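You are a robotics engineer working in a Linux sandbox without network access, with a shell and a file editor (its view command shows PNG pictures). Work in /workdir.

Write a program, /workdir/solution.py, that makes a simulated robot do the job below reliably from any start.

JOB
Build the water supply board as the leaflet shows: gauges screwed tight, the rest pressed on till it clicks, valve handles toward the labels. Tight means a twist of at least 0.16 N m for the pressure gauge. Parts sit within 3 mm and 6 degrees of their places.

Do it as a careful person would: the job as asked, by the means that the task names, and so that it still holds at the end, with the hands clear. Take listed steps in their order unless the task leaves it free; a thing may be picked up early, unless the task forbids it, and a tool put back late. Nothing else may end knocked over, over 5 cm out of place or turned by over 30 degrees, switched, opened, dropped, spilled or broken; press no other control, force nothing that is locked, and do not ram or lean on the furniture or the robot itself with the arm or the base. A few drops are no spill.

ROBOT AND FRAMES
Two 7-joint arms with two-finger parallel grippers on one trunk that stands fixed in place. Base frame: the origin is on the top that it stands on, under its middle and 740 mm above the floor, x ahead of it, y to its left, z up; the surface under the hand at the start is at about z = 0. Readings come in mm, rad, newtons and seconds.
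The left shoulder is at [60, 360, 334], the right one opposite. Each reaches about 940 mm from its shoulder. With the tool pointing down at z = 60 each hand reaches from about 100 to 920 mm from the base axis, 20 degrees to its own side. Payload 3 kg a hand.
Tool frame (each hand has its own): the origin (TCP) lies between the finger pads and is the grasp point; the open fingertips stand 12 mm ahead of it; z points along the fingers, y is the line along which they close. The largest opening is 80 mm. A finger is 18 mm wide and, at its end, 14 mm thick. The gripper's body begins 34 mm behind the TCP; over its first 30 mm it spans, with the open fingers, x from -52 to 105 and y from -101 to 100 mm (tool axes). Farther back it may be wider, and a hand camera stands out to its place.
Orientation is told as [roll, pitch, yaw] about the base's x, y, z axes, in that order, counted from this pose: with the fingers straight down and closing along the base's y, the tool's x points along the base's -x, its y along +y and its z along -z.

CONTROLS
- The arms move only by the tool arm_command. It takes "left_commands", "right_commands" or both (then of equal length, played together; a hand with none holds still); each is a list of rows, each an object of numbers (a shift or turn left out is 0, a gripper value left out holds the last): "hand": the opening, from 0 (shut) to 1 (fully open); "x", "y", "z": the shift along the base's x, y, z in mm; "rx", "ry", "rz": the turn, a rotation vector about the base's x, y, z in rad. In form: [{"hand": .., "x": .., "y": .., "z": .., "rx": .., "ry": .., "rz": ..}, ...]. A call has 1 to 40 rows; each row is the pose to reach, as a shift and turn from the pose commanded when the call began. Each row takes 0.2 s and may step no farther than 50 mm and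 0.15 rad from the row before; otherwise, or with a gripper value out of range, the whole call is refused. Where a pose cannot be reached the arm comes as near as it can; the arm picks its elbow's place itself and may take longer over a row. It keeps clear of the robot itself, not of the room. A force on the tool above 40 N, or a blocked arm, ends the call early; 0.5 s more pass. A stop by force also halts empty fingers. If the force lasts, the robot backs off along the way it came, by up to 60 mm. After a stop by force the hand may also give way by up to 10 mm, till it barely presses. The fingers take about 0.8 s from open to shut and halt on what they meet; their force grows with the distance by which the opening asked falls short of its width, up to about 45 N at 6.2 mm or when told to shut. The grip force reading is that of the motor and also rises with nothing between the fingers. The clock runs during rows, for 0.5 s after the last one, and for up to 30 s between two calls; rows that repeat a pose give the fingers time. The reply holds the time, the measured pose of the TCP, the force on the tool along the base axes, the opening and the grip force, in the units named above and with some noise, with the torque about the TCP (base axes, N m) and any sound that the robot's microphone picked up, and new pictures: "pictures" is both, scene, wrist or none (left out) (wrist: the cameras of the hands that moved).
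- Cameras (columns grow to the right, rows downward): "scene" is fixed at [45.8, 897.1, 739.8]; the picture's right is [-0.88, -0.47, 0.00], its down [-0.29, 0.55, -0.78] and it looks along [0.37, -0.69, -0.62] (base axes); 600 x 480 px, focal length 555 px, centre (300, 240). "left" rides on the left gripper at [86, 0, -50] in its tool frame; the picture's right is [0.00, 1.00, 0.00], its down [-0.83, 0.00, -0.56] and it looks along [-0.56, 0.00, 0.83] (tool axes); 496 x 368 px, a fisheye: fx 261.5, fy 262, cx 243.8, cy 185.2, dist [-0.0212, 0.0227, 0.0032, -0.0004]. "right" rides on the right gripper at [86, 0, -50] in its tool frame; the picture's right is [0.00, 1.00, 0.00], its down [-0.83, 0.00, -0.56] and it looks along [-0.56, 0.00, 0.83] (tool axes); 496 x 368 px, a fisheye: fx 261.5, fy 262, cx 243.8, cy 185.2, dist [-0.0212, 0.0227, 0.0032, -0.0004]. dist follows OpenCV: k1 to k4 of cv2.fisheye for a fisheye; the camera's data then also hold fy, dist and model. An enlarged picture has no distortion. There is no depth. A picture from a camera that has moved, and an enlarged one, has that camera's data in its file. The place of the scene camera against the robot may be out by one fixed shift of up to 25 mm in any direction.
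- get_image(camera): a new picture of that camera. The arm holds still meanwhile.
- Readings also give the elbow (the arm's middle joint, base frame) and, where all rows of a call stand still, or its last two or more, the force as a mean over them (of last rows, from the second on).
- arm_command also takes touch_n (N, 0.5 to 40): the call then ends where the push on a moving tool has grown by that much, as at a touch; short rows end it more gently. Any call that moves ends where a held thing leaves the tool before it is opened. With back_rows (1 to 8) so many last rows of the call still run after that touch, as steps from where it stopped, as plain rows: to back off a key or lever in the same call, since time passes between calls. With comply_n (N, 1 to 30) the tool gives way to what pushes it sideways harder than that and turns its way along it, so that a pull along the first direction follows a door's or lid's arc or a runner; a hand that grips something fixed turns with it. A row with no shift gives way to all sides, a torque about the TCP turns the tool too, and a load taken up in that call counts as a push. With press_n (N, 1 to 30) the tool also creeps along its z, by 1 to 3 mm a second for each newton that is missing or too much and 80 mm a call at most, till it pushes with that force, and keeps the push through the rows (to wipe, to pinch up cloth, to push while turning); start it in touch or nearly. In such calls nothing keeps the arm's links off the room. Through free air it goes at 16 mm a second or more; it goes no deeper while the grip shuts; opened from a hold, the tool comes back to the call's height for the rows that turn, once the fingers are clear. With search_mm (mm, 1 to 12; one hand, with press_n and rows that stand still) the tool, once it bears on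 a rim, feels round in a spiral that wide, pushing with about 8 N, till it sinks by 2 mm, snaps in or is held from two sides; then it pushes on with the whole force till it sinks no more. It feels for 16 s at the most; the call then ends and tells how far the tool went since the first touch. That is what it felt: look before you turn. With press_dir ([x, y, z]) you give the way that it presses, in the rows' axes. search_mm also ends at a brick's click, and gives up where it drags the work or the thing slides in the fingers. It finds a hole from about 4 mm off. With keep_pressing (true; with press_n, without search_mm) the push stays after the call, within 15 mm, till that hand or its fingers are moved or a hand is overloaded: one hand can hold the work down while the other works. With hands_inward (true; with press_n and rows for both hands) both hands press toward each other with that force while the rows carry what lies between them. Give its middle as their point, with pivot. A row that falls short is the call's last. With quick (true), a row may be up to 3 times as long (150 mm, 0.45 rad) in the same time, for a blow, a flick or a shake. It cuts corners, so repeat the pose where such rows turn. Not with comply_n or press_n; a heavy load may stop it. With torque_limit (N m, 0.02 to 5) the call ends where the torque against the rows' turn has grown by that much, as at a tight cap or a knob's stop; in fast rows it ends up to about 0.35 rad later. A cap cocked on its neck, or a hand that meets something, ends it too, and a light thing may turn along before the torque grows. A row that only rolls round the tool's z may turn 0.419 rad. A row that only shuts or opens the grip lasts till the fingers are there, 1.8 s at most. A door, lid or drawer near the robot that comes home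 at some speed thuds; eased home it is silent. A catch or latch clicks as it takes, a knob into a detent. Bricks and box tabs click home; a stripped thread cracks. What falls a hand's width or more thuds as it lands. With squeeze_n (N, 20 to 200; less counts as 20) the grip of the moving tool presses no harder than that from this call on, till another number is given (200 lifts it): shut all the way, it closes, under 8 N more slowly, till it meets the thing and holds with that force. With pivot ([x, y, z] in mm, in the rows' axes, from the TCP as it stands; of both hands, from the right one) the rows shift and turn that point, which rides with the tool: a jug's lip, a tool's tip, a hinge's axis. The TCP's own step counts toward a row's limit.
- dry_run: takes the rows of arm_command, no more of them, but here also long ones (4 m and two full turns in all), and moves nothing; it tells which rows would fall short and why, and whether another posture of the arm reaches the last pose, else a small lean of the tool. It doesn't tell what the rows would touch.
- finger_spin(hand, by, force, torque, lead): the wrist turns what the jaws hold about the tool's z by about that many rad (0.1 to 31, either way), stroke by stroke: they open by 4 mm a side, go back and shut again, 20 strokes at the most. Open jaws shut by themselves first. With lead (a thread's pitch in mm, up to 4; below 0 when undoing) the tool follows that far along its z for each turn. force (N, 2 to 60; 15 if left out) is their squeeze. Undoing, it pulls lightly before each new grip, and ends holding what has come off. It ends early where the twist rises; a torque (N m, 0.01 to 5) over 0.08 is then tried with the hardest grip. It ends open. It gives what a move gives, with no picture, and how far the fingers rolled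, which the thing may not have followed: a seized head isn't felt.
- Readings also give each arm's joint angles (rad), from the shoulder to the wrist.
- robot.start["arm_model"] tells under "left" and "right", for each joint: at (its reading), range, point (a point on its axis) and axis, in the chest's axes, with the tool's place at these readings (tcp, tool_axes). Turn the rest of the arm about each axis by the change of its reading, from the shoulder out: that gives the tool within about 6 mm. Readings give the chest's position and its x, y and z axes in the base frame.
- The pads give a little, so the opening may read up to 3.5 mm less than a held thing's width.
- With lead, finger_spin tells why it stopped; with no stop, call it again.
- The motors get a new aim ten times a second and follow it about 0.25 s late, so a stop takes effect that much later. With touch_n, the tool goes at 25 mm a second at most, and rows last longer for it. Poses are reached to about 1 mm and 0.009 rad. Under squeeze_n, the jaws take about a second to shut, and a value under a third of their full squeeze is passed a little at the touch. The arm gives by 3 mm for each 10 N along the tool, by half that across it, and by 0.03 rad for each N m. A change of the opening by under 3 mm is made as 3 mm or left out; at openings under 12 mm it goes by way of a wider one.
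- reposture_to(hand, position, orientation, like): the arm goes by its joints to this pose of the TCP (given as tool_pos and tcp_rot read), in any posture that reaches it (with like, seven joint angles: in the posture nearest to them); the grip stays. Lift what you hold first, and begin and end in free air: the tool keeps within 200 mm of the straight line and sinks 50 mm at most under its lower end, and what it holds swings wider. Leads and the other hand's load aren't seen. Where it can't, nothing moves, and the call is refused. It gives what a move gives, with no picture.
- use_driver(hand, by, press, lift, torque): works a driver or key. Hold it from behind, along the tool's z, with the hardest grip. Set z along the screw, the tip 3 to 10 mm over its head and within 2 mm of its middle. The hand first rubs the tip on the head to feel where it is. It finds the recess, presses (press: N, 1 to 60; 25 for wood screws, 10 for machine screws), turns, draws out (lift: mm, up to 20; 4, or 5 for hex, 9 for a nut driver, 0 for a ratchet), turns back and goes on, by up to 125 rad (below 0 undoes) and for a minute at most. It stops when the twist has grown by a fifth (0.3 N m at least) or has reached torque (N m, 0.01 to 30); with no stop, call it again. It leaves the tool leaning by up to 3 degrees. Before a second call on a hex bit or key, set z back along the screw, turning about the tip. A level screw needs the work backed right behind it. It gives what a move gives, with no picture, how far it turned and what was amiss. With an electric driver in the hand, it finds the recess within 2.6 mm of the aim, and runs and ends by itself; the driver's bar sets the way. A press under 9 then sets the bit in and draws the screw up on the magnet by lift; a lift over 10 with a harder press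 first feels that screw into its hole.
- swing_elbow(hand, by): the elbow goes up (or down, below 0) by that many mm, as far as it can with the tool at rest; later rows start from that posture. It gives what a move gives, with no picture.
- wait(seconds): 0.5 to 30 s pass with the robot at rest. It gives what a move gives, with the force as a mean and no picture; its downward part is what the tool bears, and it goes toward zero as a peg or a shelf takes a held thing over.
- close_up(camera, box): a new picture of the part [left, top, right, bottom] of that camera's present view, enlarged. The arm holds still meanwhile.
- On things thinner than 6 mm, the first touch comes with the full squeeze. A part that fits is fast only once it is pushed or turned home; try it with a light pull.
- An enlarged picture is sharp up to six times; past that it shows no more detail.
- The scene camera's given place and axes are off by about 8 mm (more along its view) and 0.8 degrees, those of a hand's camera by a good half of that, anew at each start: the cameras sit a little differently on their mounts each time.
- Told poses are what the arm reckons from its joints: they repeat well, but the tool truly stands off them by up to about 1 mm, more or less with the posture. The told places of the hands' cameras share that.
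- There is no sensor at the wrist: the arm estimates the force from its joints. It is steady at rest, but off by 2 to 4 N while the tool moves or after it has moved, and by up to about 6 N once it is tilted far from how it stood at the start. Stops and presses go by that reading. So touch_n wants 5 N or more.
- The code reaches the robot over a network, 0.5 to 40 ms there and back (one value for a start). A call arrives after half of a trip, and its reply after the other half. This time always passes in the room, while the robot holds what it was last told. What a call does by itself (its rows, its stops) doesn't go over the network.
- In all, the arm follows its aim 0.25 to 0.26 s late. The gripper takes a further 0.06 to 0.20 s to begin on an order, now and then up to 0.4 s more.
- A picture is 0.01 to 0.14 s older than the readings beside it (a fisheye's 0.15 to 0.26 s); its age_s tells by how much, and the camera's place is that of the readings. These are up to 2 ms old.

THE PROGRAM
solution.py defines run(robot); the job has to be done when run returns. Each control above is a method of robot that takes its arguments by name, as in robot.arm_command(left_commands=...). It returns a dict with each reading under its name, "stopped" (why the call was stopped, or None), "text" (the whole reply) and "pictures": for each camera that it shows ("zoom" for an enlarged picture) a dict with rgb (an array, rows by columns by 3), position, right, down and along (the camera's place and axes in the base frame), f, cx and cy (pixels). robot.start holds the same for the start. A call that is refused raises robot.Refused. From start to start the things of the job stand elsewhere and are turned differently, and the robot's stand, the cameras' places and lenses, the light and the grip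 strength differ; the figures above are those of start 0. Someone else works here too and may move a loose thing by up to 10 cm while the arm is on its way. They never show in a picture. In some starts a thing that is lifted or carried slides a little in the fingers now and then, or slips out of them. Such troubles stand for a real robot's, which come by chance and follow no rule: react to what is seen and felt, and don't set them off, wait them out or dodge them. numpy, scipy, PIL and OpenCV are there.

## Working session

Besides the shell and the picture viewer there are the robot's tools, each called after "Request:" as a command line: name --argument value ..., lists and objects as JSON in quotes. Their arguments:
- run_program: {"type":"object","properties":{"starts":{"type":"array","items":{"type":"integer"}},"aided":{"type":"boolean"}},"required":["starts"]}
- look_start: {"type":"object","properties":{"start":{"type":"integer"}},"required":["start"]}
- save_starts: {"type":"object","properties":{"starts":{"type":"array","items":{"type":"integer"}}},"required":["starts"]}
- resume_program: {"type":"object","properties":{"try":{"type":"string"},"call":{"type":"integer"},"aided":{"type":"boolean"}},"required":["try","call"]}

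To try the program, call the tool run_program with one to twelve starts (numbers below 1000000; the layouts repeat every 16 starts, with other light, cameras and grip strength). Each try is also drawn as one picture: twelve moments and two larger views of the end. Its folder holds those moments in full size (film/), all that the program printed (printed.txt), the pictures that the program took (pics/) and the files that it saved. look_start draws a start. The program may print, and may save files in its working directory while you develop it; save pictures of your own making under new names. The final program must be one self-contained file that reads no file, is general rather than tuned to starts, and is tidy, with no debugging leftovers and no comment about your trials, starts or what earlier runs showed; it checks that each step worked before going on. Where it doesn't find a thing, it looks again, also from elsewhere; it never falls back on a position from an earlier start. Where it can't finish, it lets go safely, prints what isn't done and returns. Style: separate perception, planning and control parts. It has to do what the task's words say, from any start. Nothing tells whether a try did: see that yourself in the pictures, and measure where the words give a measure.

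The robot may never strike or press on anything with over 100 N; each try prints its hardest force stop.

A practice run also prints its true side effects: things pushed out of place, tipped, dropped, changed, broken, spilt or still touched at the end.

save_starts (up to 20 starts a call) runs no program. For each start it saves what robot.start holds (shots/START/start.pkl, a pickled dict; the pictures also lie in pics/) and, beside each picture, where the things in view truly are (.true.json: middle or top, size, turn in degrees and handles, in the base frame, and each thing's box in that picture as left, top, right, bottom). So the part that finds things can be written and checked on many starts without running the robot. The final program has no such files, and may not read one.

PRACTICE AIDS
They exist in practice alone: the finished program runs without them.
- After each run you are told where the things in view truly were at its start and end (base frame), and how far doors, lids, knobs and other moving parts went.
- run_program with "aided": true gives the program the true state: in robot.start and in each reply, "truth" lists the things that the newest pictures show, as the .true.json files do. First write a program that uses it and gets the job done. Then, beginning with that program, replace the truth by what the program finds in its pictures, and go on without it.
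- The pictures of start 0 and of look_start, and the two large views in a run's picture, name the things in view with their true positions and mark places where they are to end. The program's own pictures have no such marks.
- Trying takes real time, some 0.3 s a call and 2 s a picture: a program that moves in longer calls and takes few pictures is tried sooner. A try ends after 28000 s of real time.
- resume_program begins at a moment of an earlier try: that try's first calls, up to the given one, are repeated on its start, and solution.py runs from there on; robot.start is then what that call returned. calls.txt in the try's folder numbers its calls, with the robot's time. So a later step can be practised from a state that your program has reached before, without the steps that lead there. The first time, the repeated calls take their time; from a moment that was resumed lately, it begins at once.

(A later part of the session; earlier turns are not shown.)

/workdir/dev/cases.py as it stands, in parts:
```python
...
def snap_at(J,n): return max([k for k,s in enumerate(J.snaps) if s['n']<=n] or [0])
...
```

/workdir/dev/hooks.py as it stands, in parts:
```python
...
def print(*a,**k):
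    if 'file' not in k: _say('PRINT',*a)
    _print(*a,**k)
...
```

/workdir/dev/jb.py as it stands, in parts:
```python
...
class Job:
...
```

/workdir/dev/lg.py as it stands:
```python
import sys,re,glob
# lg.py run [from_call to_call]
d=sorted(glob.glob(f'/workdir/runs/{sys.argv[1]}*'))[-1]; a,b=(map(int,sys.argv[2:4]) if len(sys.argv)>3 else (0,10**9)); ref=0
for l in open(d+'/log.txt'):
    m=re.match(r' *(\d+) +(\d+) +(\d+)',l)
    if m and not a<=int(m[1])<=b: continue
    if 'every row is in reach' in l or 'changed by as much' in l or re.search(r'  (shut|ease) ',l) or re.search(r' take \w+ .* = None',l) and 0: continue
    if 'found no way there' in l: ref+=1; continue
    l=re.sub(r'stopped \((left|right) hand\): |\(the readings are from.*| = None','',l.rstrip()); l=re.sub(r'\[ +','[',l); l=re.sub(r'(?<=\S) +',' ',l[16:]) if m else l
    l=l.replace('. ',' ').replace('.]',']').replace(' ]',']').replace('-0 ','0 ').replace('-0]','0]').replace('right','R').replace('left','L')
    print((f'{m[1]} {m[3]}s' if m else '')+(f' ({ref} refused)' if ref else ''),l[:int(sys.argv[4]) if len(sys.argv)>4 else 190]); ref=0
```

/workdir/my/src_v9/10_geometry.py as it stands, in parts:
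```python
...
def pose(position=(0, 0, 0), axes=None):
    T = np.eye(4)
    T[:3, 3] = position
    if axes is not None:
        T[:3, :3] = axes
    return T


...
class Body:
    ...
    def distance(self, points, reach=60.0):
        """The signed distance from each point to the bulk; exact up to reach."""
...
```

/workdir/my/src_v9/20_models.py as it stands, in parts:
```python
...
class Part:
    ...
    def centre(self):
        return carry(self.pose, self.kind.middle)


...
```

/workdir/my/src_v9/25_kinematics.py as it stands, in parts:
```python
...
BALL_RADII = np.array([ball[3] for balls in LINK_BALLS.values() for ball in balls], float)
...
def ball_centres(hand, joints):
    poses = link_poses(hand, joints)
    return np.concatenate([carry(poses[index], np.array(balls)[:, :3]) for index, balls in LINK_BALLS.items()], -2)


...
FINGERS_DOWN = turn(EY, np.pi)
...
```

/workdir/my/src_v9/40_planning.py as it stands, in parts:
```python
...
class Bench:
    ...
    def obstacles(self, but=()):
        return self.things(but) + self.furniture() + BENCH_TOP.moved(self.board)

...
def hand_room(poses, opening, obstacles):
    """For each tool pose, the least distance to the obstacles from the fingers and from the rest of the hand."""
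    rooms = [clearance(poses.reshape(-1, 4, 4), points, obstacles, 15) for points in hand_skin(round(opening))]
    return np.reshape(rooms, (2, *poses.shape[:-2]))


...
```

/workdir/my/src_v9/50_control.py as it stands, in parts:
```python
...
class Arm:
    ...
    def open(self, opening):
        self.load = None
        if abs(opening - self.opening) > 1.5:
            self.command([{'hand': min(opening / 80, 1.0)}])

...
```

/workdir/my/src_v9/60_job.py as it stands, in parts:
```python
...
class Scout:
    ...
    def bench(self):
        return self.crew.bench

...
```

View /workdir/runs/036_start70/film.png

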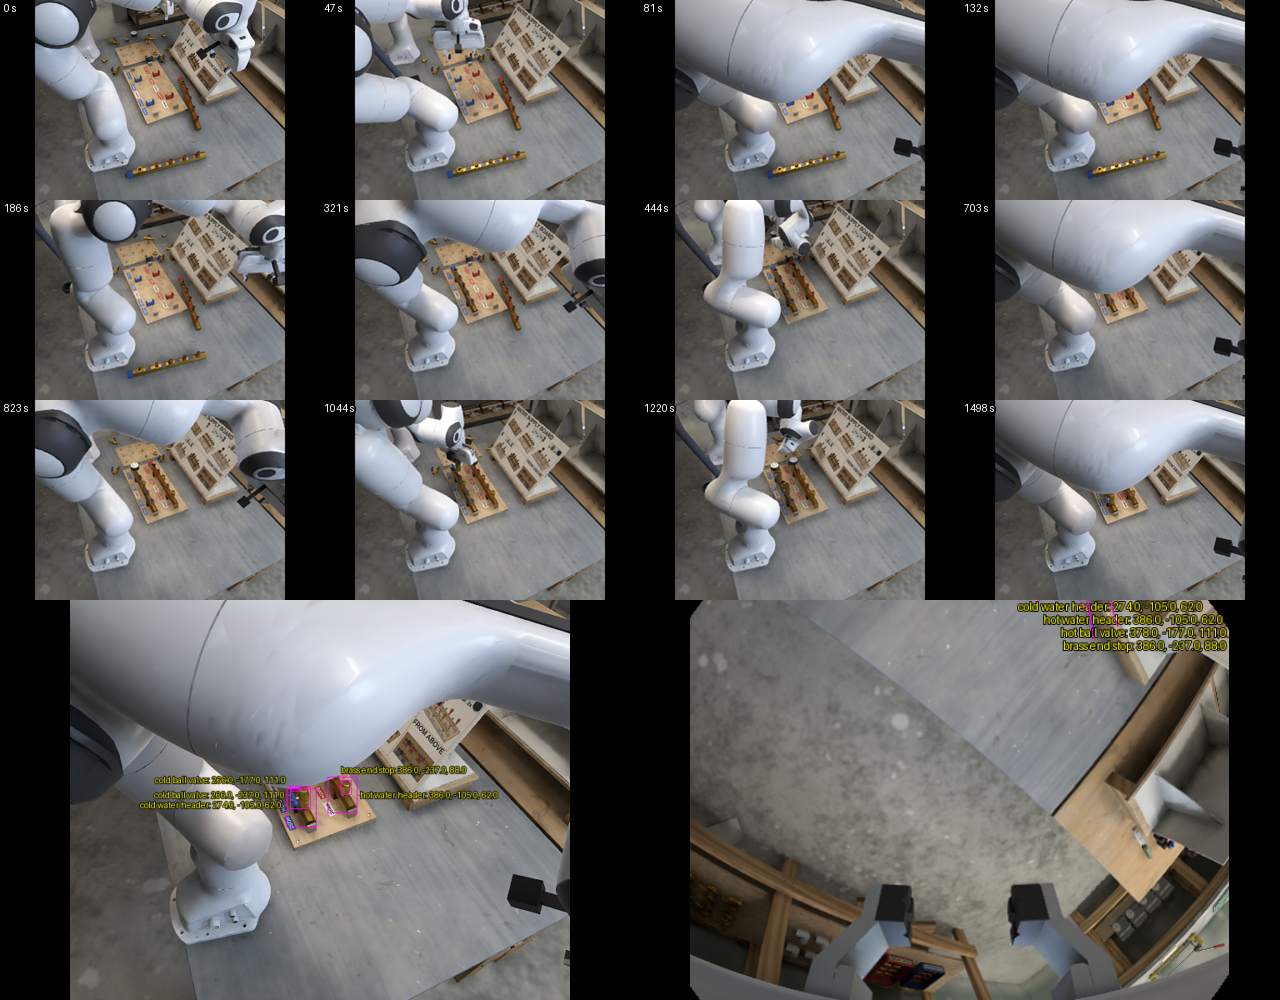

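```bash
cd /workdir; grep -E "Setback|travel failed|swing left|refused" runs/036_start*/log.txt | cut -c1-210; tail -22 runs/036_start70/log.txt | cut -c1-200
```

```text
runs/036_start64/log.txt: 381   552  1524  PRINT Setback: the end stop slipped out of the left hand.
runs/036_start66/log.txt: 351   525  1529  PRINT Setback: the end stop is no longer where it was.
runs/036_start66/log.txt: 370   562  1562  PRINT Setback: the end stop has moved.
runs/036_start66/log.txt: 417   637  1645     [refused] reposture_to it found no way there; nothing moved [1.07, -1.06, -0.18, 2.03, 0.12, 0.44, -1.14]
runs/036_start66/log.txt: 667  1095  2196     [refused] reposture_to it found no way there; nothing moved [1.28, -0.83, -1.1, 2.91, 2.63, -0.05, -2.01]
runs/036_start66/log.txt: 668  1095  2196     swing left its line left [ 1.  -0.6 -1.1  2.7  2.   0.4 -1.5] [ 0.4 -0.3 -1.3  1.9  0.   1.4 -0. ] [ 1.3 -0.8 -1.1  2.9  2.6 -0.  -2. ]
runs/036_start66/log.txt: 669  1097  2198     [refused] reposture_to it found no way there; nothing moved [1.28, -0.83, -1.1, 2.91, 2.63, -0.05, -2.01]
runs/036_start66/log.txt: 670  1097  2198     swing left its line left [ 1.1 -0.7 -0.9  2.9  2.5 -0.  -1.8] [ 1.1 -0.7 -1.   2.9  2.6 -0.  -2. ] [ 1.3 -0.8 -1.1  2.9  2.6 -0.  -2. ]
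runs/036_start66/log.txt: 670  1097  2198     [refused] reposture_to it found no way there; nothing moved [1.19, -0.73, -1.02, 2.89, 2.71, -0.05, -2.17]
runs/036_start66/log.txt: 672  1099  2201     [refused] reposture_to it found no way there; nothing moved [1.28, -0.83, -1.1, 2.91, 2.63, -0.05, -2.01]
runs/036_start66/log.txt: 673  1099  2201     swing left its line left [ 1.1 -0.7 -0.8  2.9  2.4 -0.  -1.7] [ 1.2 -0.7 -1.   2.9  2.7 -0.  -2.2] [ 1.3 -0.8 -1.1  2.9  2.6 -0.  -2. ]
runs/036_start66/log.txt: 674  1101  2203     [refused] reposture_to it found no way there; nothing moved [1.28, -0.83, -1.1, 2.91, 2.63, -0.05, -2.01]
runs/036_start66/log.txt: 675  1101  2203     swing left its line left [ 1.2 -0.8 -1.1  2.9  2.5 -0.1 -1.8] [ 1.2 -0.8 -1.2  2.8  2.6 -0.1 -1.9] [ 1.3 -0.8 -1.1  2.9  2.6 -0.  -2. ]
runs/036_start66/log.txt: 675  1101  2203     travel failed left [ 1.2 -0.8 -1.1  2.9  2.5 -0.1 -1.8] [ 1.3 -0.8 -1.1  2.9  2.6 -0.  -2. ]
runs/036_start66/log.txt: 700  1136  2258     travel failed right [-0.6  1.   1.5  2.5 -2.5  0.7  1.6] [ 0.5 -0.3 -1.3  1.9  0.   1.4  0. ]
runs/036_start66/log.txt: 701  1140  2264     [refused] reposture_to it found no way there; nothing moved [0.06, 0.62, 1.02, 2.17, -1.07, 0.87, 0.62]
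runs/036_start66/log.txt: 702  1140  2264     swing left its line right [-0.2  0.8  1.2  2.4 -1.7  0.7  1.1] [-0.6  1.   1.5  2.5 -2.5  0.7  1.6] [ 0.1  0.6  1.   2.2 -1.1  0.9  0.6]
runs/036_start66/log.txt: 702  1140  2264  PRINT Setback: the right arm found no way to its rest.
runs/036_start66/log.txt: 829  1422  2591  PRINT Setback: the blue valve has shifted too far to be passed on.
runs/036_start66/log.txt: 899  1542  2747   [refused] reposture_to it found no way there; nothing moved [-1.03, 1.4, 1.85, 2.88, -1.26, 1.47, 1.61]
runs/036_start69/log.txt: 483   753  1695  PRINT Setback: the end stop is no longer where it was.
runs/036_start69/log.txt: 530   840  1789  PRINT Setback: the end stop slipped out of the left hand.
runs/036_start70/log.txt: 208   287  1290   [refused] reposture_to it found no way there; nothing moved [1.29, -0.06, -1.31, 2.78, 1.85, -0.42, -1.23]
runs/036_start70/log.txt: 210   290  1294   [refused] reposture_to it found no way there; nothing moved [1.09, -0.49, -0.98, 2.83, 1.22, -0.42, -1.51]
runs/036_start70/log.txt: 211   290  1294   swing left its line right [ 1.5  0.1 -1.6  2.7  2.1 -0.3 -1.5] [ 1.5  0.4 -1.6  2.7  2.5 -0.4 -1. ] [ 0.9 -0.9 -0.7  2.9  0.6 -0.4 -1.8]
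runs/036_start70/log.txt: 885  1416  2605     [refused] reposture_to it found no way there; nothing moved [0.45, -0.27, -1.1, 2.89, -1.83, -0.04, -0.81]
runs/036_start70/log.txt: 887  1418  2608     [refused] reposture_to it found no way there; nothing moved [0.73, -0.32, -0.82, 2.89, -1.29, 0.35, -1.22]
runs/036_start70/log.txt: 889  1420  2611     swing left its line left [ 0.1 -0.2 -0.2  2.9 -1.   0.2 -1.4] [ 0.2 -0.2 -1.4  2.9 -2.4 -0.4 -0.4] [ 1.  -0.4 -0.5  2.9 -0.8  0.7 -1.6]
runs/036_start71/log.txt: 237   332  1386   [refused] reposture_to it found no way there; nothing moved [1.22, -0.18, -1.37, 2.31, -1.38, 0.43, -3.0]
runs/036_start71/log.txt: 239   335  1389   swing left its line right [ 1.7  0.1 -1.9  2.4 -1.   0.2 -3.2] [ 1.6  0.8 -2.2  2.5 -2.7 -0.4 -3.3] [ 1.  -0.7 -0.9  2.2 -0.7  0.9 -2.8]
runs/036_start71/log.txt: 309   430  1508  PRINT Setback: the end stop is no longer where it was.
runs/036_start71/log.txt: 326   464  1547  PRINT Setback: the right hand touched something on its way to the end stop.
runs/036_start73/log.txt: 351   526  1455   [refused] reposture_to it found no way there; nothing moved [0.83, -0.11, -1.47, 2.61, 0.3, 0.86, 0.66]
runs/036_start73/log.txt: 353   528  1458   swing left its line right [ 1.   0.1 -1.6  2.6  0.6  1.   0.4] [ 0.8 -0.1 -1.5  2.6  0.3  0.9  0.7] [ 1.2 -0.6 -1.1  2.7 -0.5  1.   0.6]
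runs/036_start73/log.txt: 353   528  1466   [refused] reposture_to it found no way there; nothing moved [0.87, -0.03, -0.91, 2.51, 0.34, 1.18, -0.15]
runs/036_start73/log.txt: 896  1528  2625     travel failed left [-0.7  0.6  1.5  2.8 -1.3  0.6  1.2] [ 0.5 -0.3 -1.3  1.9  0.   1.4  0. ]
runs/036_start74/log.txt: 572   916  1966     [refused] reposture_to it found no way there; nothing moved [1.29, -0.84, -1.14, 2.89, 2.71, -0.06, -2.13]
runs/036_start74/log.txt: 573   916  1966     swing left its line left [ 1.1 -0.7 -1.2  2.6  2.1  0.3 -1.6] [ 0.5 -0.3 -1.3  1.9 -0.   1.4  0. ] [ 1.3 -0.8 -1.1  2.9  2.7 -0.1 -2.1]
runs/036_start74/log.txt: 574   917  1967     [refused] reposture_to it found no way there; nothing moved [1.29, -0.84, -1.14, 2.89, 2.71, -0.06, -2.13]
runs/036_start74/log.txt: 575   917  1967     swing left its line left [ 1.2 -0.6 -1.1  2.8  2.3  0.1 -1.9] [ 1.2 -0.6 -1.2  2.7  2.4  0.  -2.1] [ 1.3 -0.8 -1.1  2.9  2.7 -0.1 -2.1]
runs/036_start74/log.txt: 576   918  1969     [refused] reposture_to it found no way there; nothing moved [1.29, -0.84, -1.14, 2.89, 2.71, -0.06, -2.13]
runs/036_start74/log.txt: 577   918  1969     swing left its line left [ 1.  -0.7 -1.1  2.8  2.2  0.1 -2.2] [ 1.1 -0.8 -1.1  2.7  2.3  0.1 -2.4] [ 1.3 -0.8 -1.1  2.9  2.7 -0.1 -2.1]
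runs/036_start74/log.txt: 578   919  1970     [refused] reposture_to it found no way there; nothing moved [1.29, -0.84, -1.14, 2.89, 2.71, -0.06, -2.13]
runs/036_start74/log.txt: 579   919  1970     swing left its line left [ 1.2 -0.8 -1.1  2.9  2.2 -0.  -2. ] [ 1.3 -0.8 -1.2  2.9  2.3 -0.1 -2.2] [ 1.3 -0.8 -1.1  2.9  2.7 -0.1 -2.1]
runs/036_start74/log.txt: 579   919  1970     travel failed left [ 1.2 -0.8 -1.1  2.9  2.2 -0.  -2. ] [ 1.3 -0.8 -1.1  2.9  2.7 -0.1 -2.1]
runs/036_start74/log.txt: 732  1227  2342   [refused] reposture_to it found no way there; nothing moved [-1.06, 1.3, 1.87, 2.89, -1.21, 1.38, 0.79]
runs/036_start74/log.txt: 900  1470  2656     travel failed left [ 1.9 -0.4 -0.7  2.8  0.   1.  -0.6] [ 0.6 -0.7  1.6  2.9 -2.5 -0.1  0.7]
runs/036_start74/log.txt: 900  1470  2660     travel failed left [ 1.9 -0.4 -0.7  2.8  0.   1.  -0.6] [ 0.7 -0.6  1.3  2.8 -2.8 -0.2 -2.4]
runs/036_start74/log.txt: 900  1470  2664     travel failed left [ 1.9 -0.4 -0.7  2.8  0.   1.  -0.6] [ 0.7 -1.   1.7  2.6 -2.5 -0.5  1. ]
runs/036_start74/log.txt: 900  1470  2668     travel failed left [ 1.9 -0.4 -0.7  2.8  0.   1.  -0.6] [ 0.6 -0.9  1.7  2.7 -2.4 -0.4  0.9]
runs/036_start74/log.txt: 901  1485  2684     travel failed left [ 1.9 -0.4 -0.7  2.8  0.   1.  -0.6] [ 0.6 -0.7  1.6  2.9 -2.5 -0.1  0.7]
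runs/036_start74/log.txt: 902  1490  2691     travel failed left [ 1.9 -0.4 -0.7  2.8  0.   1.  -0.6] [ 0.6 -0.9  1.7  2.7 -2.4 -0.4  0.9]
runs/036_start75/log.txt: 532   881  1940     [refused] reposture_to it found no way there; nothing moved [-0.22, 0.03, 0.51, 2.69, -0.38, 0.47, 1.03]
runs/036_start76/log.txt: 320   449  1435  PRINT Setback: the end stop has moved.
runs/036_start76/log.txt: 409   578  1583  PRINT Setback: the gauge slipped out of the left hand.
runs/036_start76/log.txt: 438   638  1661      [refused] reposture_to it found no way there; nothing moved [0.57, -1.21, -1.55, 2.9, -1.45, 1.23, -0.49]
runs/036_start77/log.txt: 461   744  1776  PRINT Setback: the end stop slipped out of the left hand.
runs/036_start77/log.txt: 739  1253  2411     [refused] reposture_to it found no way there; nothing moved [-1.09, 0.28, 1.28, 2.72, -1.87, -0.1, -2.75]
runs/036_start77/log.txt: 741  1256  2415     [refused] reposture_to it found no way there; nothing moved [-1.46, 0.65, 1.37, 2.81, -1.24, 0.19, -2.79]
runs/036_start77/log.txt: 743  1258  2419     swing left its line left [-0.4  0.2  0.4  2.5 -2.1 -0.4 -1.7] [-0.7 -0.1  1.2  2.6 -2.5 -0.4 -2.7] [-1.8  1.   1.5  2.9 -0.6  0.5 -2.8]
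runs/036_start77/log.txt: 743  1258  2420     [refused] reposture_to it found no way there; nothing moved [-0.59, 0.21, 0.8, 2.59, -1.4, -0.05, -2.07]
runs/036_start77/log.txt: 805  1343  2539  PRINT Setback: the right hand touched something on its way to the blue valve.
 930  1472  2682    shut right = None at [ 387.1 -176.1  173.3] F[ 2.7 -1.9 -1.4] w0.0
 931  1473  2684     [arm_command] stopped: stopped in row 6 (right hand): the force on the tool changed by as much as was asked; the commanded pose now lies on the row's lin
 931  1473  2684    feel right [ 387.2 -176.4  160.3]t0 = 3.42 at [ 387.1 -176.7  163.7] F[ 1.8  0.  -0.8] w0.0
 932  1476  2687     [arm_command] heard: snap
 932  1476  2687    press right 30 2 = None at [ 387.9 -176.2  162.6] F[-8.6 -5.7 28.6] w0.0
 934  1477  2690    ease right = None at [ 387.1 -176.7  162.4] F[-0.6 -0.9  3.1] w0.0
 938  1480  2693   inspect right red valve on stub 3 of the red header = ([ 387.  -176.5   72.7]t0 [ 387.2 -176.5   72.7]t0) err[1.  0.5 0.6] tilt 0/0 turn -91.0 askew -0.0 high 0.0 #81
 943  1490  2700  review
 947  1495  2705   inspect left gauge on the blue header = ([274.9  11.9  67.2]t0 [274.9  12.2  67.2]t0) err[ 0.9 -1.1  0.2] tilt 0/0 askew 0.0 high 0.1 #82
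 948  1495  2706   inspect left end stop on stub 2 of the red header = ([ 386.2 -117.3   72.7]t0 [ 386.  -118.    73.3]t0) err[ 0.2 -0.3  0.1] tilt 0/0 askew 0.0 high 0.7 #83
 949  1495  2707   inspect left end stop on stub 2 of the blue header = ([ 274.4 -117.5   72.7]t0 [ 274.2 -117.8   73.3]t0) err[ 0.4 -0.5  0.1] tilt 0/0 askew 0.0 high 0.6 #84
 950  1495  2708   inspect left blue valve on stub 3 of the blue header = ([ 274.5 -176.3   72.7]t0 [ 273.7 -177.1   75.4]t0) err[0.5 0.7 0.6] tilt 0/0 turn -91.0 askew -1.5 high 2.7 #85
 951  1495  2710   inspect left red valve on stub 3 of the red header = ([ 385.7 -176.6   72.7]t0 [ 385.  -177.8   75.1]t0) err[-0.3  0.4  0.6] tilt 0/0 turn -91.0 askew -1.6 high 2.5 #86
 952  1495  2711   inspect left blue header = ([ 274.7 -106.2   30.2]t0 [ 274.6 -106.4   33.3]t0) err[ 0.7 -1.2  0.2] tilt 0/0 askew 0.3 high 3.2 #87
 953  1495  2713   inspect left red header = ([ 386.6 -106.3   30.2]t0 [ 386.4 -106.3   29.2]t0) err[ 0.6 -1.3  0.2] tilt 0/0 askew -0.0 high -0.9 #88
 954  1495  2714   inspect left blue valve on stub 1 of the blue header = ([274.6 -57.   72.7]t0 [274.8 -57.8  73.5]t0) err[ 0.7 -0.   0.6] tilt 0/0 turn -91.0 askew -0.7 high 0.8 #89
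 955  1495  2716   inspect left blue valve on stub 4 of the blue header = ([ 274.3 -237.9   72.7]t0 [ 274.2 -237.8   72.2]t0) err[ 0.3 -0.9  0.6] tilt 0/0 turn -91.0 askew -1.1 high -0.4 #90
 956  1495  2717   inspect left red valve on stub 1 of the red header = ([386.1 -56.9  72.7]t0 [385.8 -58.2  73.6]t0) err[0.1 0.1 0.6] tilt 0/0 turn -89.0 askew 0.6 high 1.0 #91
 957  1495  2718   inspect left gauge on the red header = ([385.5  11.6  67.2]t0 [385.6  11.5  68.2]t0) err[-0.5 -1.4  0.2] tilt 0/0 askew 0.0 high 1.1 #92
 958  1495  2719   inspect left end stop on stub 4 of the red header = ([ 385.9 -238.8   72.7]t0 [ 386.1 -238.5   73. ]t0) err[-0.1 -1.8  0.1] tilt 0/0 askew 0.0 high 0.3 #93
 958  1495  2719  =  
 958  1495  2719  PRINT The water supply board is built.
```

```bash
cd /workdir; python dev/lg.py 036_start71 295 335 230; echo; python dev/lg.py 036_start77 780 830 230
```

```text
300 1483s    inspect R red header = ([386.9 -4.2 30]t0 [387 -4.1 29.5]t0) err[0.9 0.8 0] tilt 0/0 askew 0.2 high -0.5 #9
301 1484s   clear_board
301 1484s   fit end stop on stub 2 of the blue header
301 1484s    fetch end stop on stub 2 of the blue header
301 1488s     examine <end stop [396, 241, 21] t90> R
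309 1508s     examine <end stop [396, 241, 21] t90> R !! the end stop is no longer where it was
309 1508s   PRINT Setback: the end stop is no longer where it was.
309 1508s   fit end stop on stub 2 of the blue header
309 1508s    fetch end stop on stub 2 of the blue header
309 1514s     examine <end stop [104, 201, 12] t90> R
316 1533s     = <end stop [104, 203, 12] t90> err[-0.5 0.9 0.2] tilt 90/90 c0.75
316 1533s     pick_up
324 1543s      recheck R <end stop [104, 203, 12] t90> err[0.2 1.2 0.3] tilt 90/90 #9 s0.69 d[0.8 0.3 0.1] r[0 0 1]
326 1547s       feel R [101.3 194.4 15.6]t15 = 5.28 at [101.2 194.7 20.9] F[-2.2 2.9 -1.7] w44.0
326 1547s      take R <end stop [104, 203, 12] t90> side w24+12 at[3.4 0 6.1] m8.3 SKEW !! the R hand touched something on its way to the end stop
326 1547s   PRINT Setback: the R hand touched something on its way to the end stop.
327 1548s   fit end stop on stub 2 of the blue header
327 1548s    fetch end stop on stub 2 of the blue header
327 1552s     examine <end stop [289, 525, 12] t90> L

781 2494s    inspect R blue valve on stub 1 of the blue header = ([273.2 -57.4 72.8]t0 [273.4 -57.2 72.7]t0) err[-0.8 -0.4 -0.3] tilt 0/0 turn -89.0 askew 1.0 high -0.1 #46
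781 2494s    push_home R blue valve on stub 1 of the blue header [273.4 -57.2 72.7]t0
784 2497s     feel R [273.4 -57.2 159.7]t0 = 4.08 at [273.9 -57.5 163.7] F[0.4 1.5 2.4] w0.0
785 2499s      [arm_command] stopped: stopped in row 4 (R hand): the force on the tool passed its limit at 40 N 
785 2499s     press R 30 2 at [274.4 -56.2 162.6] F[-0.8 3.8 1.3] w9.9
789 2502s    inspect R blue valve on stub 1 of the blue header = ([273.5 -57.3 72.8]t0 [273.6 -57 72]t0) err[-0.5 -0.3 0.7] tilt 0/0 turn -89.0 askew 0.9 high -0.8 #47
790 2503s   clear_board
790 2503s   fit blue valve on stub 3 of the blue header
790 2503s    fetch blue valve on stub 3 of the blue header
790 2504s     examine <blue valve [381, 151, 26] t77> R
797 2527s     = <blue valve [381, 152, 26] t74> err[0 -1 -0.7] tilt 74/74 c0.84
797 2527s     pick_up
803 2537s      recheck R <blue valve [381, 152, 26] t74> err[1.5 1.2 -0.5] tilt 74/74 #47 s0.60 d[1.5 2.2 0.2] r[0 0 -0.4]
805 2539s       feel R [379.5 125.9 23.5]t1 = 36.30 at [380.3 126.7 59.8] F[-1.4 2.3 3.2] w36.3
805 2539s      take R <blue valve [383, 154, 26] t74> side w24+12 at[1.7 6.5 11.8] m7.0 !! the R hand touched something on its way to the blue valve
805 2539s   PRINT Setback: the R hand touched something on its way to the blue valve.
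806 2540s   fit blue valve on stub 3 of the blue header
806 2540s    fetch blue valve on stub 3 of the blue header
806 2541s     examine <blue valve [625, 189, 15] t94> R
816 2560s     = <blue valve [623, 189, 15] t94> err[-0.1 -0.4 0] tilt 94/94 c0.81
816 2560s     pick_up
822 2570s      recheck R <blue valve [623, 189, 15] t94> err[0.8 -1.1 0] tilt 94/94 #48 s0.83 d[0.8 -0.7 0] r[0 0 0.2]
824 2574s       feel R [594.1 212.2 20.7]t41 = 0.25 at [593.9 212.2 20.8] F[0.6 2.4 -0.1] w35.6
825 2575s      take R <blue valve [624, 188, 15] t94> side w24+12 at[1.3 -4.8 1.1] m6.0 at [593.8 212.3 20.9] F[0.7 2.5 0.3] w23.4
826 2579s     hand_over R
```

```bash
cd /workdir; python dev/lg.py 036_start66 655 735 230; echo;  python dev/lg.py 036_start66 805 850 230
```

```text
656 2172s       feel R [506.4 180.2 19]t15 = 0.54 at [505.9 180.3 19.1] F[-0.7 -0.2 -0.5] w36.4
657 2173s      take R <end stop [497, 175, 12] t90> side w24+12 at[6.8 0 5.2] m5.7 at [505.9 180.3 19.2] F[-0.8 -0.2 -0.4] w22.9
658 2177s     hand_over R
668 2196s (1 refused)       [dry_run] L hand would fall short: row 10 (row 10: the arm would meet the robot's body; short by 9.0 mm and 0.017 rad; no clear posture reaches the last pose from he
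668 2196s      glide L = False at [530 339.2 294.4] F[-1.1 -1.9 -1.9] w35.6
668 2196s      swing L its line L [1 -0.6 -1.1 2.7 2 0.4 -1.5] [0.4 -0.3 -1.3 1.9 0 1.4 0] [1.3 -0.8 -1.1 2.9 2.6 0 -2]
670 2198s (1 refused)       [dry_run] L hand would fall short: row 5 (row 5: the arm would meet the robot's body; short by 7.0 mm and 0.017 rad; no clear posture reaches the last pose from here
670 2198s      glide L = False at [354.4 237.7 205.7] F[0.1 -1.7 -1] w35.6
670 2198s      swing L its line L [1.1 -0.7 -0.9 2.9 2.5 0 -1.8] [1.1 -0.7 -1 2.9 2.6 0 -2] [1.3 -0.8 -1.1 2.9 2.6 0 -2]
672 2201s (1 refused)      glide L = True at [343 226 199.2] F[-0.5 -1.4 -1.3] w35.6
673 2201s (1 refused)       [dry_run] L hand would fall short: row 5 (row 5: the arm would meet the robot's body; short by 5.0 mm and 0.035 rad; no clear posture reaches the last pose from here
673 2201s      glide L = False at [343 226 199.2] F[-0.5 -1.4 -1.3] w35.6
673 2201s      swing L its line L [1.1 -0.7 -0.8 2.9 2.4 0 -1.7] [1.2 -0.7 -1 2.9 2.7 0 -2.2] [1.3 -0.8 -1.1 2.9 2.6 0 -2]
675 2203s (1 refused)       [dry_run] L hand would fall short: row 5 (row 5: the arm would meet the robot's body; short by 10.0 mm and 0.035 rad; no clear posture reaches the last pose from her
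675 2203s      glide L = False at [358.2 247.1 194.8] F[-1 -3 -2.4] w35.6
675 2203s      swing L its line L [1.2 -0.8 -1.1 2.9 2.5 -0.1 -1.8] [1.2 -0.8 -1.2 2.8 2.6 -0.1 -1.9] [1.3 -0.8 -1.1 2.9 2.6 0 -2]
675 2203s      travel failed L [1.2 -0.8 -1.1 2.9 2.5 -0.1 -1.8] [1.3 -0.8 -1.1 2.9 2.6 0 -2]
695 2245s      check_grip R L = ( True) side w24+12 at[7.2 0.1 6.2] m5.7 err[0.5 0.4 -0.2] tilt 52/51 #39 s0.71 d[-0.4 -0.4 -1] r[0 0 0]
697 2251s       feel L [357.8 156.3 159]t52 = 0.40 at [357.7 156.5 158.7] F[-0.5 0 -1.1] w35.6
698 2253s      take L <end stop [354, 150, 154] t52> UP w24+12 at[0 0 24] m10.0 at [357.6 156.4 158.8] F[-1.1 -0.8 -0.3] w23.2
700 2258s      travel failed R [-0.6 1 1.5 2.5 -2.5 0.7 1.6] [0.5 -0.3 -1.3 1.9 0 1.4 0]
702 2264s (1 refused)       [dry_run] R hand would fall short: row 5 (row 5: the arm would meet the other arm; short by 6.0 mm and 0.035 rad; no clear posture reaches the last pose from here; i
702 2264s      glide R = False at [346 94.8 119.8] F[0.3 -0.2 3.3] w35.8
702 2264s      swing L its line R [-0.2 0.8 1.2 2.4 -1.7 0.7 1.1] [-0.6 1 1.5 2.5 -2.5 0.7 1.6] [0.1 0.6 1 2.2 -1.1 0.9 0.6]
702 2264s     hand_over R !! the R arm found no way to its rest
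702 2264s   PRINT Setback: the R arm found no way to its rest.
702 2264s   put_down L
707 2278s    check_grip L = ( True) UP w24+12 at[0.2 1 23.2] m10.0 err[-1.3 1.5 0.7] tilt 52/51 #40 s0.98 d[-0.5 1.1 0.3] r[0 0 0]
713 2300s    feel L [632.5 353.3 15.4]t0 = 8.48 at [633.1 353.1 23.9] F[-0.5 0.4 -1.4] w23.2
715 2304s   fit end stop on stub 4 of the red header
715 2304s    fetch end stop on stub 4 of the red header
715 2304s     examine <end stop [632, 354, 16] t0> L
722 2314s     = <end stop [633, 353, 16] t0> err[0.3 -0.1 -0.4] tilt 0/0 c0.91
722 2314s     pick_up
728 2321s      recheck L <end stop [633, 353, 16] t0> err[0.2 -0.8 -0.4] tilt 0/0 #41 s0.88 d[0 -0.7 0.1] r[0 0 0.7]
730 2324s       feel L [633.2 352.2 24.2]t0 = 0.62 at [633.1 352 23.6] F[0.5 0.6 0.5] w35.6
731 2325s      take L <end stop [633, 352, 16] t0> UP w24+12 at[0 0 24] m21.8 at [633.1 351.9 23.6] F[0.7 0.7 0.5] w23.6

807 2550s     = <blue valve [232, 69, 19] t80> err[-6.8 -0.6 -4.8] tilt 80/83 c0.57
807 2550s     pick_up
812 2561s      recheck R <blue valve [232, 69, 19] t80> err[-6.3 0.3 -4.8] tilt 80/83 #50 s0.62 d[0.7 0.8 0] r[0 0 -1.1]
814 2564s       feel R [239.4 95.2 25.6]t5 = 0.30 at [239.2 95.1 25.4] F[1.1 -0.7 1.9] w36.4
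815 2565s      take R <blue valve [233, 70, 19] t80> side w24+12 at[-3.3 0.9 14.9] m9.9 at [239.1 95.3 26.3] F[0.9 -0.2 1.4] w24.1
816 2568s     hand_over R
828 2589s      check_grip R L = ( True) side w24+12 at[-0.8 3.3 15.2] m9.9 err[-0.1 0.1 0.1] tilt 40/40 #51 s0.69 d[-4.7 -0.5 1.4] r[16.4 34.7 48.2]
829 2591s     hand_over R !! the blue valve has shifted too far to be passed on
829 2591s   PRINT Setback: the blue valve has shifted too far to be passed on.
829 2591s   put_down R
833 2599s    check_grip R = ( True) side w24+12 at[-0.8 2.9 15.3] m9.9 err[-0.4 -0.2 0.2] tilt 40/40 #52 s0.67 d[-0.3 -0.3 0.1] r[0 0 0]
840 2621s    feel R [378.9 -535 10.1]t25 = 13.34 at [377.9 -539.3 22.7] F[-0.4 -0.6 2.4] w23.2
841 2623s    feel R [378.9 -535 10.1]t25 12 = 13.16 at [378.2 -539.1 22.6] F[-0.6 0.8 2.9] w23.2
844 2627s   fit blue valve on stub 1 of the blue header
844 2627s    fetch blue valve on stub 1 of the blue header
844 2628s     examine <blue valve [86, 75, 15] t94> L
```

```bash
cd /workdir; cat dev/jb.py dev/cases.py | head -120; cat dev/lg.py
```

```text
exec(open('/workdir/dev/lib.py').read())
class Job:
    def __init__(s,run):
        s.dir=sorted(glob.glob(f'/workdir/runs/{run}*'))[-1]; D=pickle.load(open(s.dir+'/job.pkl','rb')); s.log,s.fits,s.surveys,s.calls=D['log'],D['fits'],D['surveys'],D.get('calls')
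        s.snaps=pickle.load(open(s.dir+'/snaps.pkl','rb')); s.cal={h:Calibration(*map(np.copy,s.snaps[0]['cal'][h])) for h in HANDS}; s.board=s.snaps[0]['board']
    def view(s,i,cover=None,cal=None):
        e=s.log[i]; pic=dict(e['pic'],rgb=cv2.imdecode(e['pic']['rgb'],1))
        v=View(pic,s.tool(i),(cal or s.cal)[e['cam']],cover_of(e['state'])+TRUNK if cover is None else cover); v.index=i; v.cam=e['cam']; return v
    def tool(s,i,h=None):
        e=s.log[i]; st=e['state']; h=h or e['cam']
        return pose(st[h+'_tool_pos'],Rotation.from_euler('xyz',st[h+'_tcp_rot']).as_matrix())@FINGERS_DOWN
    def fit(s,k):
        f=s.fits[k]; return dict(f,body=unplain(f['body']),others=unplain(f['others']),views=[s.view(v[0],unplain(v[3])) for v in f['views']])
    def show(s,k,size=400,T=None,half=None):
        f=s.fit(k); b=f['body'].moved(f['T1'] if T is None else T); c=b.corners(); 
        return [overlay(v,[b],((c.min(0)+c.max(0))/2,half or 0.75*np.ptp(c,axis=0).max()),size,f['others']) for v in f['views']]
    def bench(s,k):
        n=s.snaps[k]; b=Bench(n['board']); b.pegboard=unplain(n['peg']); by={x.name:x for x in KINDS_OF_PART}
        b.loose=[Part(by[a],T) for a,T in n['loose']]; b.fitted={PLACES[i]:Part(PLACES[i].kind,T) for i,T in n['fitted'].items()}; return b
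def unplain(l): return Body(Solid(*a) for a in l)
def recal(J):
    for c in J.cal.values(): c.offset=np.zeros(6)
    n=[i for i,e in enumerate(J.log) if e['tag']=='close_up'][:16]
    J.board,sc=calibrate(J.board,[J.view(i) for i in n]); return J.board
def kind_of(f):
    return next(k for k in KINDS_OF_PART if len(k.body.solids)==len(f['body'].solids) and all(a.colour==b.colour for a,b in zip(k.body.solids,f['body'].solids)))
def truth_for(J,i,p):
    ts=[t for t in J.log[i]['truth'] or [] if KINDS.get(t['name']) is p.kind]
    return min(ts,key=lambda t:np.linalg.norm(p.centre-t['centre'])) if ts else None
exec(open('/workdir/dev/jb.py').read())
import re
BY={k.name:k for k in KINDS_OF_PART}
def truths(J,ix):
    out=[]
    for i in ix:
        for t in J.log[i]['truth'] or []:
            if t['name'] in KINDS and not any(o[0] is KINDS[t['name']] and np.linalg.norm(o[1]-t['centre'])<6 for o in out): out.append((KINDS[t['name']],np.array(t['centre']),t['tilt']))
    return out
def snap_at(J,n): return max([k for k,s in enumerate(J.snaps) if s['n']<=n] or [0])
def views_of(J,ix,bench):
    V=[J.view(i) for i in ix]
    for v in V: v.cover=v.cover+bench.furniture()
    return V
def examines(J):
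    L=open(J.dir+'/log.txt').read().split('\n')
    for a,l in enumerate(L):
        m=re.match(r' *(\d+) .* examine <(.*) (\[.*\]) t(\d+)> \w+$',l)
        if m:
            end=next(int(x.split()[0]) for x in L[a+1:] if re.search(r' = <|examine .* !!',x)); n=int(m[1])
            ix=[i for i,e in enumerate(J.log) if n<e['n']<=end]
            if ix: yield n,BY[m[2]],np.array(eval(m[3]),float),ix
class FakeCrew: pass
def run_survey(J,k):
    S=J.surveys[k]; ix=[i for _,t in S['tiles'] for i in t]; n=J.log[ix[0]]['n']; bench=J.bench(snap_at(J,n))
    whole=len(S['tiles'])>12; bench.loose=[] if k==0 else [p for p in bench.loose if p.kind in FITTINGS]
    if k==0: bench.fitted={}; bench.pegboard=NOTHING
    V=dict(zip(ix,views_of(J,ix,bench))); tiles=[]
    half=105 if np.abs(S['tiles'][0][0]-S['tiles'][1][0]).max()>190 else 85
    for c,t in S['tiles']: T=Tile(c,half,NOTHING); T.views=[V[i] for i in t]; tiles.append(T)
    crew=FakeCrew(); crew.bench=bench; Scout(crew).interpret(tiles,whole); return bench,ix
def run_examine(J,n,kind,c,ix):
    bench=J.bench(snap_at(J,n)); tile=Tile(c,kind.radius+45,NOTHING); tile.views=views_of(J,ix,bench)
    kinds=FITTINGS if kind in FITTINGS else [kind]; tr=truths(J,ix)
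    bench.loose=[p for p in bench.loose if not (p.kind in kinds and tile.holds(p.centre)) and not (p.kind is kind and kind not in FITTINGS)]
    return tile,tile.parts(tile.views,bench.things(),kinds),kinds
import sys,re,glob
# lg.py run [from_call to_call]
d=sorted(glob.glob(f'/workdir/runs/{sys.argv[1]}*'))[-1]; a,b=(map(int,sys.argv[2:4]) if len(sys.argv)>3 else (0,10**9)); ref=0
for l in open(d+'/log.txt'):
    m=re.match(r' *(\d+) +(\d+) +(\d+)',l)
    if m and not a<=int(m[1])<=b: continue
    if 'every row is in reach' in l or 'changed by as much' in l or re.search(r'  (shut|ease) ',l) or re.search(r' take \w+ .* = None',l) and 0: continue
    if 'found no way there' in l: ref+=1; continue
    l=re.sub(r'stopped \((left|right) hand\): |\(the readings are from.*| = None','',l.rstrip()); l=re.sub(r'\[ +','[',l); l=re.sub(r'(?<=\S) +',' ',l[16:]) if m else l
    l=l.replace('. ',' ').replace('.]',']').replace(' ]',']').replace('-0 ','0 ').replace('-0]','0]').replace('right','R').replace('left','L')
    print((f'{m[1]} {m[3]}s' if m else '')+(f' ({ref} refused)' if ref else ''),l[:int(sys.argv[4]) if len(sys.argv)>4 else 190]); ref=0
```

```bash
cd /workdir; export OMP_NUM_THREADS=1; cat > dev/t_w1.py <<'E'
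exec(open('/workdir/dev/cases.py').read())
J=Job('036_start77')
for n,c,a,r in J.calls:
    if 802<=n<=806 and r: print(n,c,{k:(v if k not in('right_commands',) else (len(v),v[0],v[-1])) for k,v in a.items()},r.get('stopped'),r.get('right_tool_pos'),r.get('right_tcp_rot'),r.get('right_force'),r.get('right_joint angles'))
r=[r for n,c,a,r in J.calls if n==805][0]
T=pose(r['right_tool_pos'],Rotation.from_euler('xyz',r['right_tcp_rot']).as_matrix())@FINGERS_DOWN
b=J.bench(snap_at(J,805)); 
for p in list(b.fitted.values())+b.loose: print(p.kind.name,p.centre.round(),hand_room(T,36,p.body))
q=np.array(r['right_joint angles']); print((b.obstacles().distance(ball_centres('right',q),200)-BALL_RADII).round())
E
python dev/t_w1.py
```

```text
802 arm_command {'right_commands': (4, {'x': -0.06951959274891806, 'y': -0.12233616260074598, 'z': -13.450836493726285, 'rx': 0.0003218501483694993, 'ry': -0.0005638637853336068, 'rz': -0.0005415905569774937}, {'x': -0.20855877824669733, 'y': -0.36700848780225215, 'z': -40.35250948117887, 'rx': 0.0009655504451084975, 'ry': -0.0016915913560008192, 'rz': -0.0016247716709325184})} None [377.5, 123.1, 68.4] [-0.002, -0.016, 1.197] [0.1, 2.8, 1.3] [0.668, 0.541, 0.305, 2.108, -0.312, 0.518, 0.005]
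803 close_up {'camera': 'right', 'box': [161, 166, 345, 350]} None None None None None
804 arm_command {'right_commands': (2, {'x': 1.8571071410214017, 'y': 2.8603735102871752, 'z': -6.884431469678191, 'rx': 0.0009730411045061039, 'ry': -0.0017380413617812654, 'rz': -0.007380099014653819}, {'x': 1.8571071410214017, 'y': 2.8603735102871752, 'z': -6.884431469678191, 'rx': 0.0009730411045061039, 'ry': -0.0017380413617812654, 'rz': -0.007380099014653819})} None [380.0, 126.4, 61.3] [-0.002, -0.016, 1.189] [1.0, 2.8, 0.6] [0.677, 0.565, 0.295, 2.089, -0.318, 0.513, 0.017]
805 arm_command {'right_commands': (16, {'x': -0.03300136315613145, 'y': -0.03035431407995759, 'z': -2.3615143720223557, 'rx': 6.03799372695893e-05, 'ry': -0.0001088697303917599, 'rz': 3.874364626775255e-05}, {'x': -0.5280218104978189, 'y': -0.48566902527923617, 'z': -37.784229952357684, 'rx': 0.0009660789963134049, 'ry': -0.0017419156862681679, 'rz': 0.0006198983402849276}), 'touch_n': 8} stopped in row 3 (right hand): the force on the tool changed by as much as was asked; the commanded pose now lies on the row's line, as far along as the tool got [380.3, 126.7, 59.8] [-0.002, -0.016, 1.189] [-1.4, 2.3, 3.2] [0.677, 0.569, 0.295, 2.087, -0.319, 0.511, 0.017]
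806 arm_command {'right_commands': (5, {'x': -0.015861843509867413, 'y': 0.0063690737908075334, 'z': 8.547473428213195, 'rx': 0.0, 'ry': 0.0, 'rz': 0.0}, {'x': -2.30855877824672, 'y': -2.9670084878022607, 'z': 48.547490518821135, 'rx': 0.0, 'ry': 0.0, 'rz': 0.0})} None [377.2, 123.1, 108.0] [-0.004, -0.019, 1.188] [-1.1, 1.7, 1.4] [0.639, 0.452, 0.344, 2.126, -0.267, 0.585, -0.017]
blue header [ 274. -106.   62.] [15. 15.]
red header [ 386. -106.   62.] [15. 15.]
end stop [ 274. -118.   88.] [15. 15.]
gauge [274.  12.  89.] [15. 15.]
end stop [ 386. -118.   88.] [15. 15.]
end stop [ 386. -238.   88.] [15. 15.]
gauge [386.  12.  89.] [15.    7.26]
blue valve [266. -58. 112.] [15. 15.]
red valve [126. 157.  15.] [15. 15.]
red valve [217. 254.  18.] [15. 15.]
blue valve [381. 151.  26.] [ 1.8 15. ]
blue valve [625. 189.  15.] [15. 15.]
[135. 135. 135. 138. 138. 138. 138. 138. 138. 138. 138. 130. 155. 155. 144. 155.  97.  94.  96. 142. 108.  71.  76. 108.  47.  54.  43.  44.  53.  40.  54.
  37.  68.  56.  47.  -1.  28.  20.  11.  -1.   8.]
```

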